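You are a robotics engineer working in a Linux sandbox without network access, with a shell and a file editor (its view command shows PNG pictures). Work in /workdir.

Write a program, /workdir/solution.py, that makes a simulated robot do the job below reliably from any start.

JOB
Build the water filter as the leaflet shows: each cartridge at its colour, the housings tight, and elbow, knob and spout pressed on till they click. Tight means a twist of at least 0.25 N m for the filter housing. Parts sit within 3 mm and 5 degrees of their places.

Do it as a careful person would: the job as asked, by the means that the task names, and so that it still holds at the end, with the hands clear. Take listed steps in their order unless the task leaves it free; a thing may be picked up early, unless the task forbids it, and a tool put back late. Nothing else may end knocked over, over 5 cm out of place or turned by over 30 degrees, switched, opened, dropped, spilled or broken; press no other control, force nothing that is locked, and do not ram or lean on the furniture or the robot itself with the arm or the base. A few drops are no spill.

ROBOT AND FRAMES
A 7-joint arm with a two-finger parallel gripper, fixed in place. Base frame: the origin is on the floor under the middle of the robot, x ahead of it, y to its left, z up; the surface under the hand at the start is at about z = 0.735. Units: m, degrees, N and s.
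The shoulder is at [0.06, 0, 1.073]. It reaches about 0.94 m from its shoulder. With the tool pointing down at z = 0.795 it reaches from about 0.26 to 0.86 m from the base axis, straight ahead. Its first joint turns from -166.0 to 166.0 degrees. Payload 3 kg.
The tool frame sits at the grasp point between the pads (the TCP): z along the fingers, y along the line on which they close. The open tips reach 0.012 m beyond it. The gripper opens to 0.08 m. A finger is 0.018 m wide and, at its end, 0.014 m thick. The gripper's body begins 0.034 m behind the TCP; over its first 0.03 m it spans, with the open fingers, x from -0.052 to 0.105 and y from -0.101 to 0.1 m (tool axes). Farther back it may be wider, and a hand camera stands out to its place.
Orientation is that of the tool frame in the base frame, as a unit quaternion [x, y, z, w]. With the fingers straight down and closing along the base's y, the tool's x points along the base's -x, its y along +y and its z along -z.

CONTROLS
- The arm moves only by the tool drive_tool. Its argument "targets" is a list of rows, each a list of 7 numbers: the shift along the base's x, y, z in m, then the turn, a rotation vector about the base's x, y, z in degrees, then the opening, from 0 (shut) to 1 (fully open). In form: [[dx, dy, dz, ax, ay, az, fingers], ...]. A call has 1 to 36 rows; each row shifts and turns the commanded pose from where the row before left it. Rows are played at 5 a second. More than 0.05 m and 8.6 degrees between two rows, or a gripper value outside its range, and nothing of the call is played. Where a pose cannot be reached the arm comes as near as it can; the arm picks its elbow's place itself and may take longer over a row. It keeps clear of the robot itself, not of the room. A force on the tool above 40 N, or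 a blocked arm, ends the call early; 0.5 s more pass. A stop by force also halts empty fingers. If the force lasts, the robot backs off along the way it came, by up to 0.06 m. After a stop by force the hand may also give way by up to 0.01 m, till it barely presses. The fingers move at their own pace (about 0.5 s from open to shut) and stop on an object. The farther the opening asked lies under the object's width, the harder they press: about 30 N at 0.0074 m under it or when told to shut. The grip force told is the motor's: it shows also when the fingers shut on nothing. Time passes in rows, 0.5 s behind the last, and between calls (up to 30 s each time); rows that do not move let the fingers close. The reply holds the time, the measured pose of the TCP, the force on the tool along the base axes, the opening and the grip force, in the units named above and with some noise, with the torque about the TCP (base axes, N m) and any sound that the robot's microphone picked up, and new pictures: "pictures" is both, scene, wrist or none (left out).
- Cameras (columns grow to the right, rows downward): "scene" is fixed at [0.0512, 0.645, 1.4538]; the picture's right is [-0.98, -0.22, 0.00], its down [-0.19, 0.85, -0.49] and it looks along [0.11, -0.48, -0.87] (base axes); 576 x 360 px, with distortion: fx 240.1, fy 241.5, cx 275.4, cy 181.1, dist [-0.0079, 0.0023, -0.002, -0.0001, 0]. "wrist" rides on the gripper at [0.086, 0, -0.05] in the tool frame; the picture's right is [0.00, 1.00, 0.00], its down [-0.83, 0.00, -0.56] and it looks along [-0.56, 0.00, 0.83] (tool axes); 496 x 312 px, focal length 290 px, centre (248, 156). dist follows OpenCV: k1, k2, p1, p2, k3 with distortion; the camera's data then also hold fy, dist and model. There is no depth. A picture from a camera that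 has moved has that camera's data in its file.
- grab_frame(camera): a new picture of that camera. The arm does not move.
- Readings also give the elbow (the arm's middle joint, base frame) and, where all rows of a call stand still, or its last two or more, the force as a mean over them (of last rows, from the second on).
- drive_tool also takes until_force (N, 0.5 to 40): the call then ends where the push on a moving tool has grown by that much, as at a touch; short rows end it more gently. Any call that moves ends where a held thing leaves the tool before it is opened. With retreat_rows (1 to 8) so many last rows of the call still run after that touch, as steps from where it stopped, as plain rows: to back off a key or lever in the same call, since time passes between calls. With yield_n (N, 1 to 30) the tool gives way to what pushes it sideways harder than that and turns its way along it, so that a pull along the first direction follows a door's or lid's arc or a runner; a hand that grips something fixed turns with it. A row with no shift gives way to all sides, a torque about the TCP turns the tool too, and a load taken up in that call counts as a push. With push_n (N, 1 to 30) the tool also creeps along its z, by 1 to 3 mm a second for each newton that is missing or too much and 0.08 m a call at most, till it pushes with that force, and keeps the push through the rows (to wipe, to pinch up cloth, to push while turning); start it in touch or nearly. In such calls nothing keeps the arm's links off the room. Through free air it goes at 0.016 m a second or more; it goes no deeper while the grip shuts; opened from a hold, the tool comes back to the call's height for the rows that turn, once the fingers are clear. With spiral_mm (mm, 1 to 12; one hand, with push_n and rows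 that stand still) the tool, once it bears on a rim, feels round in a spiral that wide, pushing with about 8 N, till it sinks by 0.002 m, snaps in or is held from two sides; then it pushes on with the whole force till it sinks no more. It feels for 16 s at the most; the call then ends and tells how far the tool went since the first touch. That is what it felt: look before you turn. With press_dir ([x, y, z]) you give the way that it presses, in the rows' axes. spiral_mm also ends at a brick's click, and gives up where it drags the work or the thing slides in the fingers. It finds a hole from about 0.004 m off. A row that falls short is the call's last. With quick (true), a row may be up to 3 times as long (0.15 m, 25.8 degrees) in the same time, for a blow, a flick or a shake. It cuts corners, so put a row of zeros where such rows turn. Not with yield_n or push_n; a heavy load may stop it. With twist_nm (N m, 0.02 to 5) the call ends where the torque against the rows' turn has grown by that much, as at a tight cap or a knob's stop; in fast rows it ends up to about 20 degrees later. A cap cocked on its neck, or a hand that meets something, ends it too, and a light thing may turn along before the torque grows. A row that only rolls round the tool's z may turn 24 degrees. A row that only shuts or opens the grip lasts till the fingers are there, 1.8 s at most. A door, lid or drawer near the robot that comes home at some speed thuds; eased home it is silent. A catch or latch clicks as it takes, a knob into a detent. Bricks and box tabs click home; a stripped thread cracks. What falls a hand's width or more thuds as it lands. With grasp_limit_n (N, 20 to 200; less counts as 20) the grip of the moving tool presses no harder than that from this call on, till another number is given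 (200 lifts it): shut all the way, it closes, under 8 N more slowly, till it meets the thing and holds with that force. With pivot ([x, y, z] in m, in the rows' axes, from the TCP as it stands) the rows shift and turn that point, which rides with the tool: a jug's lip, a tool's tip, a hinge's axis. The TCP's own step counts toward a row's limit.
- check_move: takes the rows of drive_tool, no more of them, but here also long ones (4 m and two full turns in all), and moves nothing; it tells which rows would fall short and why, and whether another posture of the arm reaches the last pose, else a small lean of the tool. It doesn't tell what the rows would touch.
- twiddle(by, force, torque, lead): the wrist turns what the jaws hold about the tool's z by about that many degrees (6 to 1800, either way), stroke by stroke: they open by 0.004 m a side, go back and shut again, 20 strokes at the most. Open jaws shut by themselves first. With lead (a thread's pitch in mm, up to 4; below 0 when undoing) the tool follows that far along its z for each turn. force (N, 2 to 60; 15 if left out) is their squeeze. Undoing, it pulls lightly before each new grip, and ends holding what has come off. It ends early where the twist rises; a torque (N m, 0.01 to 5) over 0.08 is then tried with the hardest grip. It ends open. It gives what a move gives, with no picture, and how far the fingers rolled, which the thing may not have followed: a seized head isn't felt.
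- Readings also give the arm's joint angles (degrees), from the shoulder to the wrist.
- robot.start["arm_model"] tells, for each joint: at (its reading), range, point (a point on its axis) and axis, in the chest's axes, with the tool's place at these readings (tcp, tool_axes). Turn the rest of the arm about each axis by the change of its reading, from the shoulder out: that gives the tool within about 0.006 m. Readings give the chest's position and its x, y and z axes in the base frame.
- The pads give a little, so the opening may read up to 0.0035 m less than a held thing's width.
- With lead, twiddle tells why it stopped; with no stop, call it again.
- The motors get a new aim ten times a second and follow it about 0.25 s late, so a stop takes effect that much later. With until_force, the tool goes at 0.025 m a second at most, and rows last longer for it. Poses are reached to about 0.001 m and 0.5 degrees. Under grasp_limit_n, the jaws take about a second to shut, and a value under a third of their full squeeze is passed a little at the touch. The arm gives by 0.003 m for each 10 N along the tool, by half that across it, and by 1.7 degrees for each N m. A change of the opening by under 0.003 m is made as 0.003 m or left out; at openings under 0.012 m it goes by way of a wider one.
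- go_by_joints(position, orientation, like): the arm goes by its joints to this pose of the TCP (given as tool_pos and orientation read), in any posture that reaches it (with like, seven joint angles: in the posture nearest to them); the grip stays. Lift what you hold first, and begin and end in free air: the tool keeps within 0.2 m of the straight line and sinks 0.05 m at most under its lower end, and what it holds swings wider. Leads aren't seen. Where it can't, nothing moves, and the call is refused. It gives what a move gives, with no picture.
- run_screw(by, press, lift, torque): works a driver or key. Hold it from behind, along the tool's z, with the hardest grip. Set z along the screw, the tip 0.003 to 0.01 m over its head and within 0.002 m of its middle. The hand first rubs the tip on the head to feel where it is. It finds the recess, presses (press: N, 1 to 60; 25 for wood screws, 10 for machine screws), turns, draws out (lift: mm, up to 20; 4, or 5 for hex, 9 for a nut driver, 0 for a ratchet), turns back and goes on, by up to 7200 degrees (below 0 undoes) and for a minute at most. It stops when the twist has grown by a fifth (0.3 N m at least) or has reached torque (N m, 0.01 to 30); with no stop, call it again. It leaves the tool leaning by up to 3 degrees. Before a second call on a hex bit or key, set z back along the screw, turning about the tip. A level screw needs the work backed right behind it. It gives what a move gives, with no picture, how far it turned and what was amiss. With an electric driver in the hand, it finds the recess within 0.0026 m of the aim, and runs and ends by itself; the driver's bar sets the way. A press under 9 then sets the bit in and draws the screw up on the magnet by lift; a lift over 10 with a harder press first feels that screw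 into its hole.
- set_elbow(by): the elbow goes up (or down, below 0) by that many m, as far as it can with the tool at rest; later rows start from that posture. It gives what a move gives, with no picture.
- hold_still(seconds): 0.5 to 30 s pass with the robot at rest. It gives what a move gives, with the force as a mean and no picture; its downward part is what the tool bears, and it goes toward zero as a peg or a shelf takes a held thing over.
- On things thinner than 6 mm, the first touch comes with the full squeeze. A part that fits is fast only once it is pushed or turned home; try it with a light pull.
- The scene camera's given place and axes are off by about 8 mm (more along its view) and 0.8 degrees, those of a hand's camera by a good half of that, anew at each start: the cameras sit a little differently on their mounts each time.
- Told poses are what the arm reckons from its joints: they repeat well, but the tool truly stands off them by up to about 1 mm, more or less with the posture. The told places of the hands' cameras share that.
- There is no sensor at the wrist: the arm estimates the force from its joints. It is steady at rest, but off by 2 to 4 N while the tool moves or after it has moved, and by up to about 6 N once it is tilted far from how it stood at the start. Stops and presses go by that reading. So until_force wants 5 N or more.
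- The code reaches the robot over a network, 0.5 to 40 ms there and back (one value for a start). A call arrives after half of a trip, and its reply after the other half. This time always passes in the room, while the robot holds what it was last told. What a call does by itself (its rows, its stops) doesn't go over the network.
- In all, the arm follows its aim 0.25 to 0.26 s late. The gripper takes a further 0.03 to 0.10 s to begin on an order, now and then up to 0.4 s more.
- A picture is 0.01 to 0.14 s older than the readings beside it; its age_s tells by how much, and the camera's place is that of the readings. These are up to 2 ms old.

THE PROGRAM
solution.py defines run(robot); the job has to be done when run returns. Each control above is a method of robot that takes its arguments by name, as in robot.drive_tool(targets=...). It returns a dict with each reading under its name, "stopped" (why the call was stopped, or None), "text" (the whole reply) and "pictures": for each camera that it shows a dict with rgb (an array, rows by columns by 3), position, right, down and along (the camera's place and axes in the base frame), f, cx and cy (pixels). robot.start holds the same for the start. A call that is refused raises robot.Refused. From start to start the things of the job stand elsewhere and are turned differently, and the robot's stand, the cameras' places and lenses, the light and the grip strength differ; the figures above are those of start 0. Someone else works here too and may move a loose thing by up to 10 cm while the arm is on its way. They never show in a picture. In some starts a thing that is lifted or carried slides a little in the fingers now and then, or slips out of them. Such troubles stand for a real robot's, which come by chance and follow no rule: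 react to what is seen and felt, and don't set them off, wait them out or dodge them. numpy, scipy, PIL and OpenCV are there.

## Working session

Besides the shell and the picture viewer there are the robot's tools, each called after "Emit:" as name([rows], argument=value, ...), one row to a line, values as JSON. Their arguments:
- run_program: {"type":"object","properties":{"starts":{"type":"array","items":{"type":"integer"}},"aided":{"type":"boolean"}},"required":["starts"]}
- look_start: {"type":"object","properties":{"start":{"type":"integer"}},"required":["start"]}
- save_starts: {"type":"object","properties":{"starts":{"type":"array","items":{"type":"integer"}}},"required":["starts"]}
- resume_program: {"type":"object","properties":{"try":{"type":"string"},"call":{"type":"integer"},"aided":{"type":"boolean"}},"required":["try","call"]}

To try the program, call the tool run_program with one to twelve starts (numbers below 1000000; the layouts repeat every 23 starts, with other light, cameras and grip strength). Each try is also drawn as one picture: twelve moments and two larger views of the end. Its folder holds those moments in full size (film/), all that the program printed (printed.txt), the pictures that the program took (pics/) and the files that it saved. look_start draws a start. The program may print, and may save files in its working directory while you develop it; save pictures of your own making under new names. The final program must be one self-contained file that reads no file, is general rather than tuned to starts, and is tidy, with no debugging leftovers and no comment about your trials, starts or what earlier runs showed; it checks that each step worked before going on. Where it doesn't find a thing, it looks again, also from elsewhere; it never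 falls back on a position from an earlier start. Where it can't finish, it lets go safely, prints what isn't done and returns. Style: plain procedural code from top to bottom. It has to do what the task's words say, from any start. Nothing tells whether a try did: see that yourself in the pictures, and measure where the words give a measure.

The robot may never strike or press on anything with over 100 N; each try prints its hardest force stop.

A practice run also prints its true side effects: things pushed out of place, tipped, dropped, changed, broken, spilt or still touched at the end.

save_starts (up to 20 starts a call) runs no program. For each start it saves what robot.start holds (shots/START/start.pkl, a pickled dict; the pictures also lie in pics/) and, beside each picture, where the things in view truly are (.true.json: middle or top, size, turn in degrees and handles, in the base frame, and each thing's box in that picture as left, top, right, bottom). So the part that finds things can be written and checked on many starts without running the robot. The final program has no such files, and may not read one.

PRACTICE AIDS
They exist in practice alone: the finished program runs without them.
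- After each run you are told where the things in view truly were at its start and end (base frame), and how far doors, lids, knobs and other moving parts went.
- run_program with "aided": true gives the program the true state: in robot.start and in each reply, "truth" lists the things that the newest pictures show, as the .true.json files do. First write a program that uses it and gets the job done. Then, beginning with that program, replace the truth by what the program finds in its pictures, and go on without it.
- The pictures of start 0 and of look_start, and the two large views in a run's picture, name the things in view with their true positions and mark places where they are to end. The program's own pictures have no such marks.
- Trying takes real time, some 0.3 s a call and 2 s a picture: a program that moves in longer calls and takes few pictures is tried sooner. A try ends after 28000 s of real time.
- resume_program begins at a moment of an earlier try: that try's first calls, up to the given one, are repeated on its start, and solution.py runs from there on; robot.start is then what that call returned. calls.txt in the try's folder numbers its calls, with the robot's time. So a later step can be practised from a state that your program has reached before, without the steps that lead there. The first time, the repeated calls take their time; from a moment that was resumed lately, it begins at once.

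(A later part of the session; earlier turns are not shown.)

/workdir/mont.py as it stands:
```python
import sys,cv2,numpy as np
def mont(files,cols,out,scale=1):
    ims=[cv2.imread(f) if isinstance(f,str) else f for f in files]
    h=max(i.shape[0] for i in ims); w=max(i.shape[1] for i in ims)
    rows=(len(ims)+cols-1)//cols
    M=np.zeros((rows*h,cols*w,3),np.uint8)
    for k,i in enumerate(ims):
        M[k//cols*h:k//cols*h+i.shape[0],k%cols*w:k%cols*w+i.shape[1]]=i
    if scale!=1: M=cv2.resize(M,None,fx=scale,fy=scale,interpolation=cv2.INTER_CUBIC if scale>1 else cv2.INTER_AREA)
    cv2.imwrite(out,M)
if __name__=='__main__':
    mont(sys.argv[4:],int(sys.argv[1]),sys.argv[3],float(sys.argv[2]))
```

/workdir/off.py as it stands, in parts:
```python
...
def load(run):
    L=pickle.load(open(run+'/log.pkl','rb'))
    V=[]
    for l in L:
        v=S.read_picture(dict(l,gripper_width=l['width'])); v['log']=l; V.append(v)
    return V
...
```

```bash
cd /workdir && cat t_find.py off.py src/exp_survey.py src/dev.py
```

```text
from off import *
import sys
def err(th,T):
    c=centre(th); t=min([t for t in T if t['kind']==th['kind']],key=lambda t:np.linalg.norm(centre(t)-c)); return c-centre(t),t
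def go(run):
    V=load(run); T=true_things(V); job={'mount':S.CAMERA_MOUNT,'things':[]}; t0=time.time()
    S.measure_light(job,V[:3]); base=S.search(job,V[:3],'base',np.array([500,100,0]),700)
    e,t=err(base,T); out=[f"{run[-7:]} w{job['warmth']:.2f} coarse {base['score']:.2f} {e} {S.wrap(S.heading(base['pose'][:,0])-S.heading(t['pose'][:,0])):.1f}"]
    S.measure_light(job,V); base=S.search(job,V,'base',base['pose'][:3,3],50); job['things'].append(base)
    fingers=dict(V[0],rgb=np.median([v['rgb'] for v in V],0).astype(np.float32))
    q=S.fit(job,V,[base],[10,10,5,.02,.02,3],(12,9,7,5,3,2,1.5),fingers=fingers)
    out.append(f"base {q[0]:.2f} {err(base,T)[0]}")
    c=base['pose'][:3,3]
    for kind in ('board','stand','rest','seal','seal','seal','housing','housing','housing','carbon','mineral','sediment','knob','elbow','spout'):
        if kind=='spout': th=S.search_spout(job,V,[t for t in job['things'] if t['kind']=='stand'][0])
        else: th=S.search(job,V,kind,c,130 if kind=='board' else 620)
        job['things'].append(th)
        if kind=='board':
            if S.carry(S.inverse(th['pose']),S.SHOULDER)[1]>0: th['pose']=th['pose']@S.turn(z=180)
            job['things'].append(S.new_thing('leaflet',th['pose']))
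        e,t=err(th,T); bad=np.linalg.norm(e)>3.5 or th['score']<.3 or abs(abs(th['pose'][2,2])-abs(t['pose'][2,2]))>.1
        out.append(f"{'**' if bad else ''}{kind[:3]} {th['score']:.2f} {np.linalg.norm(e):.1f}"+(f" {e}" if bad else '')+(f" y{S.wrap(S.heading(th['pose'][:,0])-S.heading(t['pose'][:,0])):.1f}" if kind in('elbow','spout') and th['pose'][2,2]>.9 else '')+(f" {th['pose'][2,:3]}" if kind=='elbow' and th['pose'][2,2]<.9 else ''))
    th=[t for t in job['things'] if t['kind'] in ('base','seal','knob')+S.CARTRIDGES and S.upright(t)]
    S.fit(job,V,th,[4,4,.3,.01,.01,3],(3,2,1.5),fingers=fingers); E=np.array([err(t,T)[0] for t in th]); out.append(f'joint {E.mean(0)} {E.std(0)}')
    ghosts=[S.search(job,V,k,c,620)['score'] for k in ('housing','sediment','elbow','seal')] if 'g' in sys.argv else []
    print('|'.join(out),np.array(ghosts),round(time.time()-t0),flush=True)
    pickle.dump(job['things'],open(run+'/things.pkl','wb')); np.save(run+'/mount2.npy',job['mount'])
    return job,V
if __name__=='__main__':
    for run in SURV:
        if len(sys.argv)>2 and run.split('start')[1] not in sys.argv[1:]: continue
        job,V=go(run)
    mont([overlay(job,V[k],job['things']) for k in (2,3,9,11)],2,'v/a.png')
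import glob,pickle,os,types,numpy as np,cv2,time
np.set_printoptions(precision=2,suppress=True,linewidth=200)
S=types.ModuleType('S'); src=''.join(open(f).read() for f in sorted(glob.glob('/workdir/src/[0-9]*.py')))
open('/workdir/v/cat.py','w').write(src); exec(compile(src,'/workdir/v/cat.py','exec'),S.__dict__)
SURV=sorted(glob.glob('/workdir/runs/01[56]_*'),key=lambda r:int(r.split('start')[1]))
def load(run):
    L=pickle.load(open(run+'/log.pkl','rb'))
    V=[]
    for l in L:
        v=S.read_picture(dict(l,gripper_width=l['width'])); v['log']=l; V.append(v)
    return V
def truths(V):
    T={}
    for v in V:
        for t in v['log']['truth']: T[(t['name'],tuple(t['centre']) if 'housing' in t['name'] else 0)]=t
    return list(T.values())
def job_of(run,V):
    f=run+'/mount.npy'; job={}
    if os.path.exists(f): job['mount']=np.load(f)
    else: S.calibrate(job,V[:12])
    return job

KIND={'filter base':'base','housing seal':'seal','sediment cartridge':'sediment','carbon cartridge':'carbon','mineral cartridge':'mineral','filter housing':'housing','spout':'spout','tap knob':'knob','inlet elbow':'elbow','seal rest':'rest','walnut pastry board':'board','spout stand':'stand'}
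MID={'base':(0,0,36),'seal':(0,0,3),'sediment':(0,0,49),'carbon':(0,0,49),'mineral':(0,0,49),'housing':(0,0,61),'spout':(0,-31,85.5),'knob':(0,0,9.5),'elbow':(-5.5,0,16),'rest':(0,0,6),'board':(0,0,-6),'stand':(0,0,15)}
def true_thing(t):
    k=KIND[t['name']]; R=S.turn(z=t['yaw'])@(S.turn(y=t['tilt']) if k!='spout' else S.turn(x=t['tilt']))
    return S.new_thing(k,S.shift(*np.array(t['centre'])*1000)@R@S.shift(*-np.array(MID[k])))
def true_things(V): return [true_thing(t) for t in truths(V) if t['name'] in KIND]
def centre(th): return S.carry(th['pose'],MID[th['kind']])
def overlay(job,v,things,zoom=2,crop=None):
    im=cv2.resize((v['rgb'][:,:,::-1]*255).astype(np.uint8),None,fx=zoom,fy=zoom,interpolation=cv2.INTER_CUBIC); cam=S.camera_of(job,v)
    for th in things:
        P,_=S.visible_outline(th,S.solids_of([o for o in job['things'] if o is not th and o['kind']!='board']),v,cam)
        for q in (S.project(v,cam,P)+.5)*zoom-.5: cv2.circle(im,tuple(np.round(q*8).astype(int)),7,(0,255,0),-1,cv2.LINE_AA,3)
    if crop:
        c=S.project(v,cam,centre(things[0]))*zoom; im=cv2.getRectSubPix(im,(crop,crop),tuple(c))
    return cv2.rotate(im,cv2.ROTATE_180)
from mont import mont
def obstacles(job): return [(shift(700,0,735), (3000,3000,200))]
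def held_points(job): return np.zeros((0,3))
def lost_hold(job): return False
def viewpoints(target, yaw, pitch, distance):
    bearing = heading(target - SHOULDER)
    tools = turn(z=bearing + yaw) @ turn(y=pitch - CAMERA_PITCH) @ DOWN
    along = carry(tools, [-np.cos(np.radians(CAMERA_PITCH)), 0, np.sin(np.radians(CAMERA_PITCH))])
    tools[..., :3, 3] = target - np.asarray(distance)[..., None] * along - carry(tools, CAMERA_PLACE)
    return tools
def look(job, target, yaw, pitch, distance):
    Y,P,D = grid(np.arange(-90,181,15), np.arange(35,91,5), distance*np.array([.85,1,1.15,1.3]))
    tools = viewpoints(target,Y,P,D)
    ok = (strain(tools)<0.8)&(tools[:,2,3]>970)
    cost = np.abs(Y-yaw)/30+np.abs(P-pitch)/15+np.abs(D/distance-1)*3+1000*~ok
    k=np.argmin(cost); good=travel(job,tools[k])
    r=job['robot'].grab_frame(camera='wrist')
    a=posture(tool_pose(job))
    print(good,Y[k],P[k],D[k],job['reply']['joint angles'],'model',np.round([a['swing'],a['bend'],a['roll'],a['spare']]),a['elbow'].round(),job['reply']['elbow'])
    return r
def run(robot):
    job=dict(robot=robot,reply=robot.start,opening=80.,held=None,sounds='')
    T={t['name']:t for t in robot.start['truth']}
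    for b in (-40,10,60):
        r=look(job,carry(shift(60)@turn(z=b),[680,0,735]),0,60,580)
        T.update({t['name']:t for t in r['truth']})
    t=T['filter base']; yaw=t['yaw']
    c=np.array(t['centre'])*1000
    if np.cos(np.radians(yaw+90-heading(c)))<0: yaw+=180
    B=shift(c[0],c[1],747)@turn(z=yaw)
    for x,y,yaw,pitch,d in ((-330,-60,-45,60,400),(-330,-60,45,60,400),(-100,-80,90,70,380),(-60,-60,0,80,350),(0,-40,-60,55,330),(100,-80,-75,70,380),(340,-80,-45,60,400),(340,-80,45,60,400),(100,-60,30,45,380)):
        look(job,carry(B,[x,y,0]),yaw,pitch,d)
# ---- development hook
import pickle as _pickle, traceback as _tb, time as _time
_run = run
np.set_printoptions(precision=2, suppress=True, linewidth=200)
class _Spy:
    def __init__(s, robot):
        s._r = robot; s.start = robot.start; s.Refused = robot.Refused; s.log = []; s.n = 0; s.truth = {}; s.last = robot.start
    def __getattr__(s, name):
        def call(**kw):
            r = getattr(s._r, name)(**kw); s.n += 1
            if 'tool_pos' in r: s.last = r
            if r.get('stopped') and 'until_force' not in kw and 'twist_nm' not in kw: print(f'   [call {s.n} {name} stopped: {r["stopped"][:200]}]', s.last['tool_pos'], s.last['joint angles'])
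            if r.get('heard'): print(f'   [call {s.n} heard {r["heard"]}]')
            if r.get('pictures'):
                s.log.append(dict(call=s.n, t=s.last['t'], tool_pos=s.last['tool_pos'], orientation=s.last['orientation'], joints=s.last['joint angles'], width=s.last['gripper_width'], pictures=r['pictures'], truth=r.get('truth', [])))
            return r
        return call
def run(robot):
    global SPY
    SPY = _Spy(robot); t0 = _time.process_time()
    import contextlib
    with open('out.txt', 'w') as f, contextlib.redirect_stdout(f):
        try: _run(SPY)
        except Exception: print('CRASH', _tb.format_exc())
    print(''.join(l[:200] for l in open('out.txt') if l.startswith(('CRASH', 'Not done', 'The water', '!!'))), end='')
    print('cpu', round(_time.process_time() - t0), 'calls', SPY.n, 'pictures', len(SPY.log), 't', SPY.last['t'])
    _pickle.dump(SPY.log, open('log.pkl', 'wb'))
```

View /workdir/start0/pics/000_scene.png

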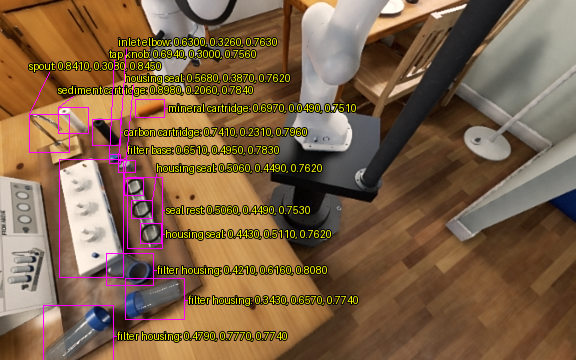

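```bash
cd /workdir && cat > lay.py <<'E'
from off import *
import json,sys
for s in range(23):
    T={}
    for f in glob.glob(f'shots/{s}/pics/*.true.json')+glob.glob(f'shots/{s}/*.true.json'):
        d=json.load(open(f)); d=d if isinstance(d,list) else d.get('things',d)
        for t in d: T[(t['name'],tuple(np.round(t['centre'],2)))]=t
    print(s,len(T),end='; ')
print(); print(list(T.values())[:3])
E
python3 lay.py; ls runs | tail -20; ls v | head -30; cat showtruth.py
```

```text
0 14; 1 13; 2 13; 3 15; 4 15; 5 13; 6 13; 7 13; 8 15; 9 14; 10 13; 11 13; 12 15; 13 13; 14 15; 15 15; 16 15; 17 13; 18 15; 19 14; 20 14; 21 15; 22 15; 
[{'name': 'filter base', 'centre': [0.617, 0.447, 0.783], 'size': [0.37, 0.1, 0.072], 'yaw': -56.0, 'tilt': 0, 'foot_top_z': [0.747, 0.819], 'box': [218, 141, 306, 245]}, {'name': 'housing seal', 'centre': [0.408, 0.476, 0.762], 'size': [0.055, 0.055, 0.006], 'yaw': -45.0, 'tilt': 0, 'foot_top_z': [0.759, 0.765], 'box': [287, 236, 310, 259]}, {'name': 'sediment cartridge', 'centre': [0.859, 0.082, 0.752], 'size': [0.033, 0.033, 0.098], 'yaw': -142.0, 'tilt': 90, 'foot_top_z': [0.734, 0.77], 'box': [309, 103, 324, 124]}]
008_start3
009_start3
010_start3
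011_start3
012_start3
013_start3
014_start3
015_start14
015_start3
016_start0
016_start1
016_start10
016_start11
016_start13
016_start15
016_start18
016_start2
016_start20
016_start4
016_start9
a.png
b.png
cat.py
g_cart.png
g_elbow.png
g_housing.png
g_knob.png
g_seal.png
g_spout.png
import json,pickle,sys,numpy as np
def truth(s):
    T={}
    L=[]
    for c in ('scene','wrist'):
        for t in json.load(open(f'shots/{s}/pics/000_{c}.true.json'))['things']:
            if not any(u['name']==t['name'] and u['centre']==t['centre'] for u in L): L.append(t)
    return L
if __name__=='__main__':
  for s in map(int,sys.argv[1:]):
    th=truth(s)
    d=pickle.load(open(f'shots/{s}/start.pkl','rb'))
    print('START',s,d['tool_pos'],d['pictures']['scene']['position'], d['pictures']['scene']['f'],d['pictures']['wrist']['f'])
    print('  '+' | '.join(f"{t['name'].replace('filter ','').replace(' cartridge','')} {t['centre'][0]:.3f},{t['centre'][1]:.3f},{t['centre'][2]:.3f} y{t['yaw']:.0f} t{t['tilt']}" for t in sorted(th,key=lambda t:t['name']) if t['name']!='housing seal'))
```

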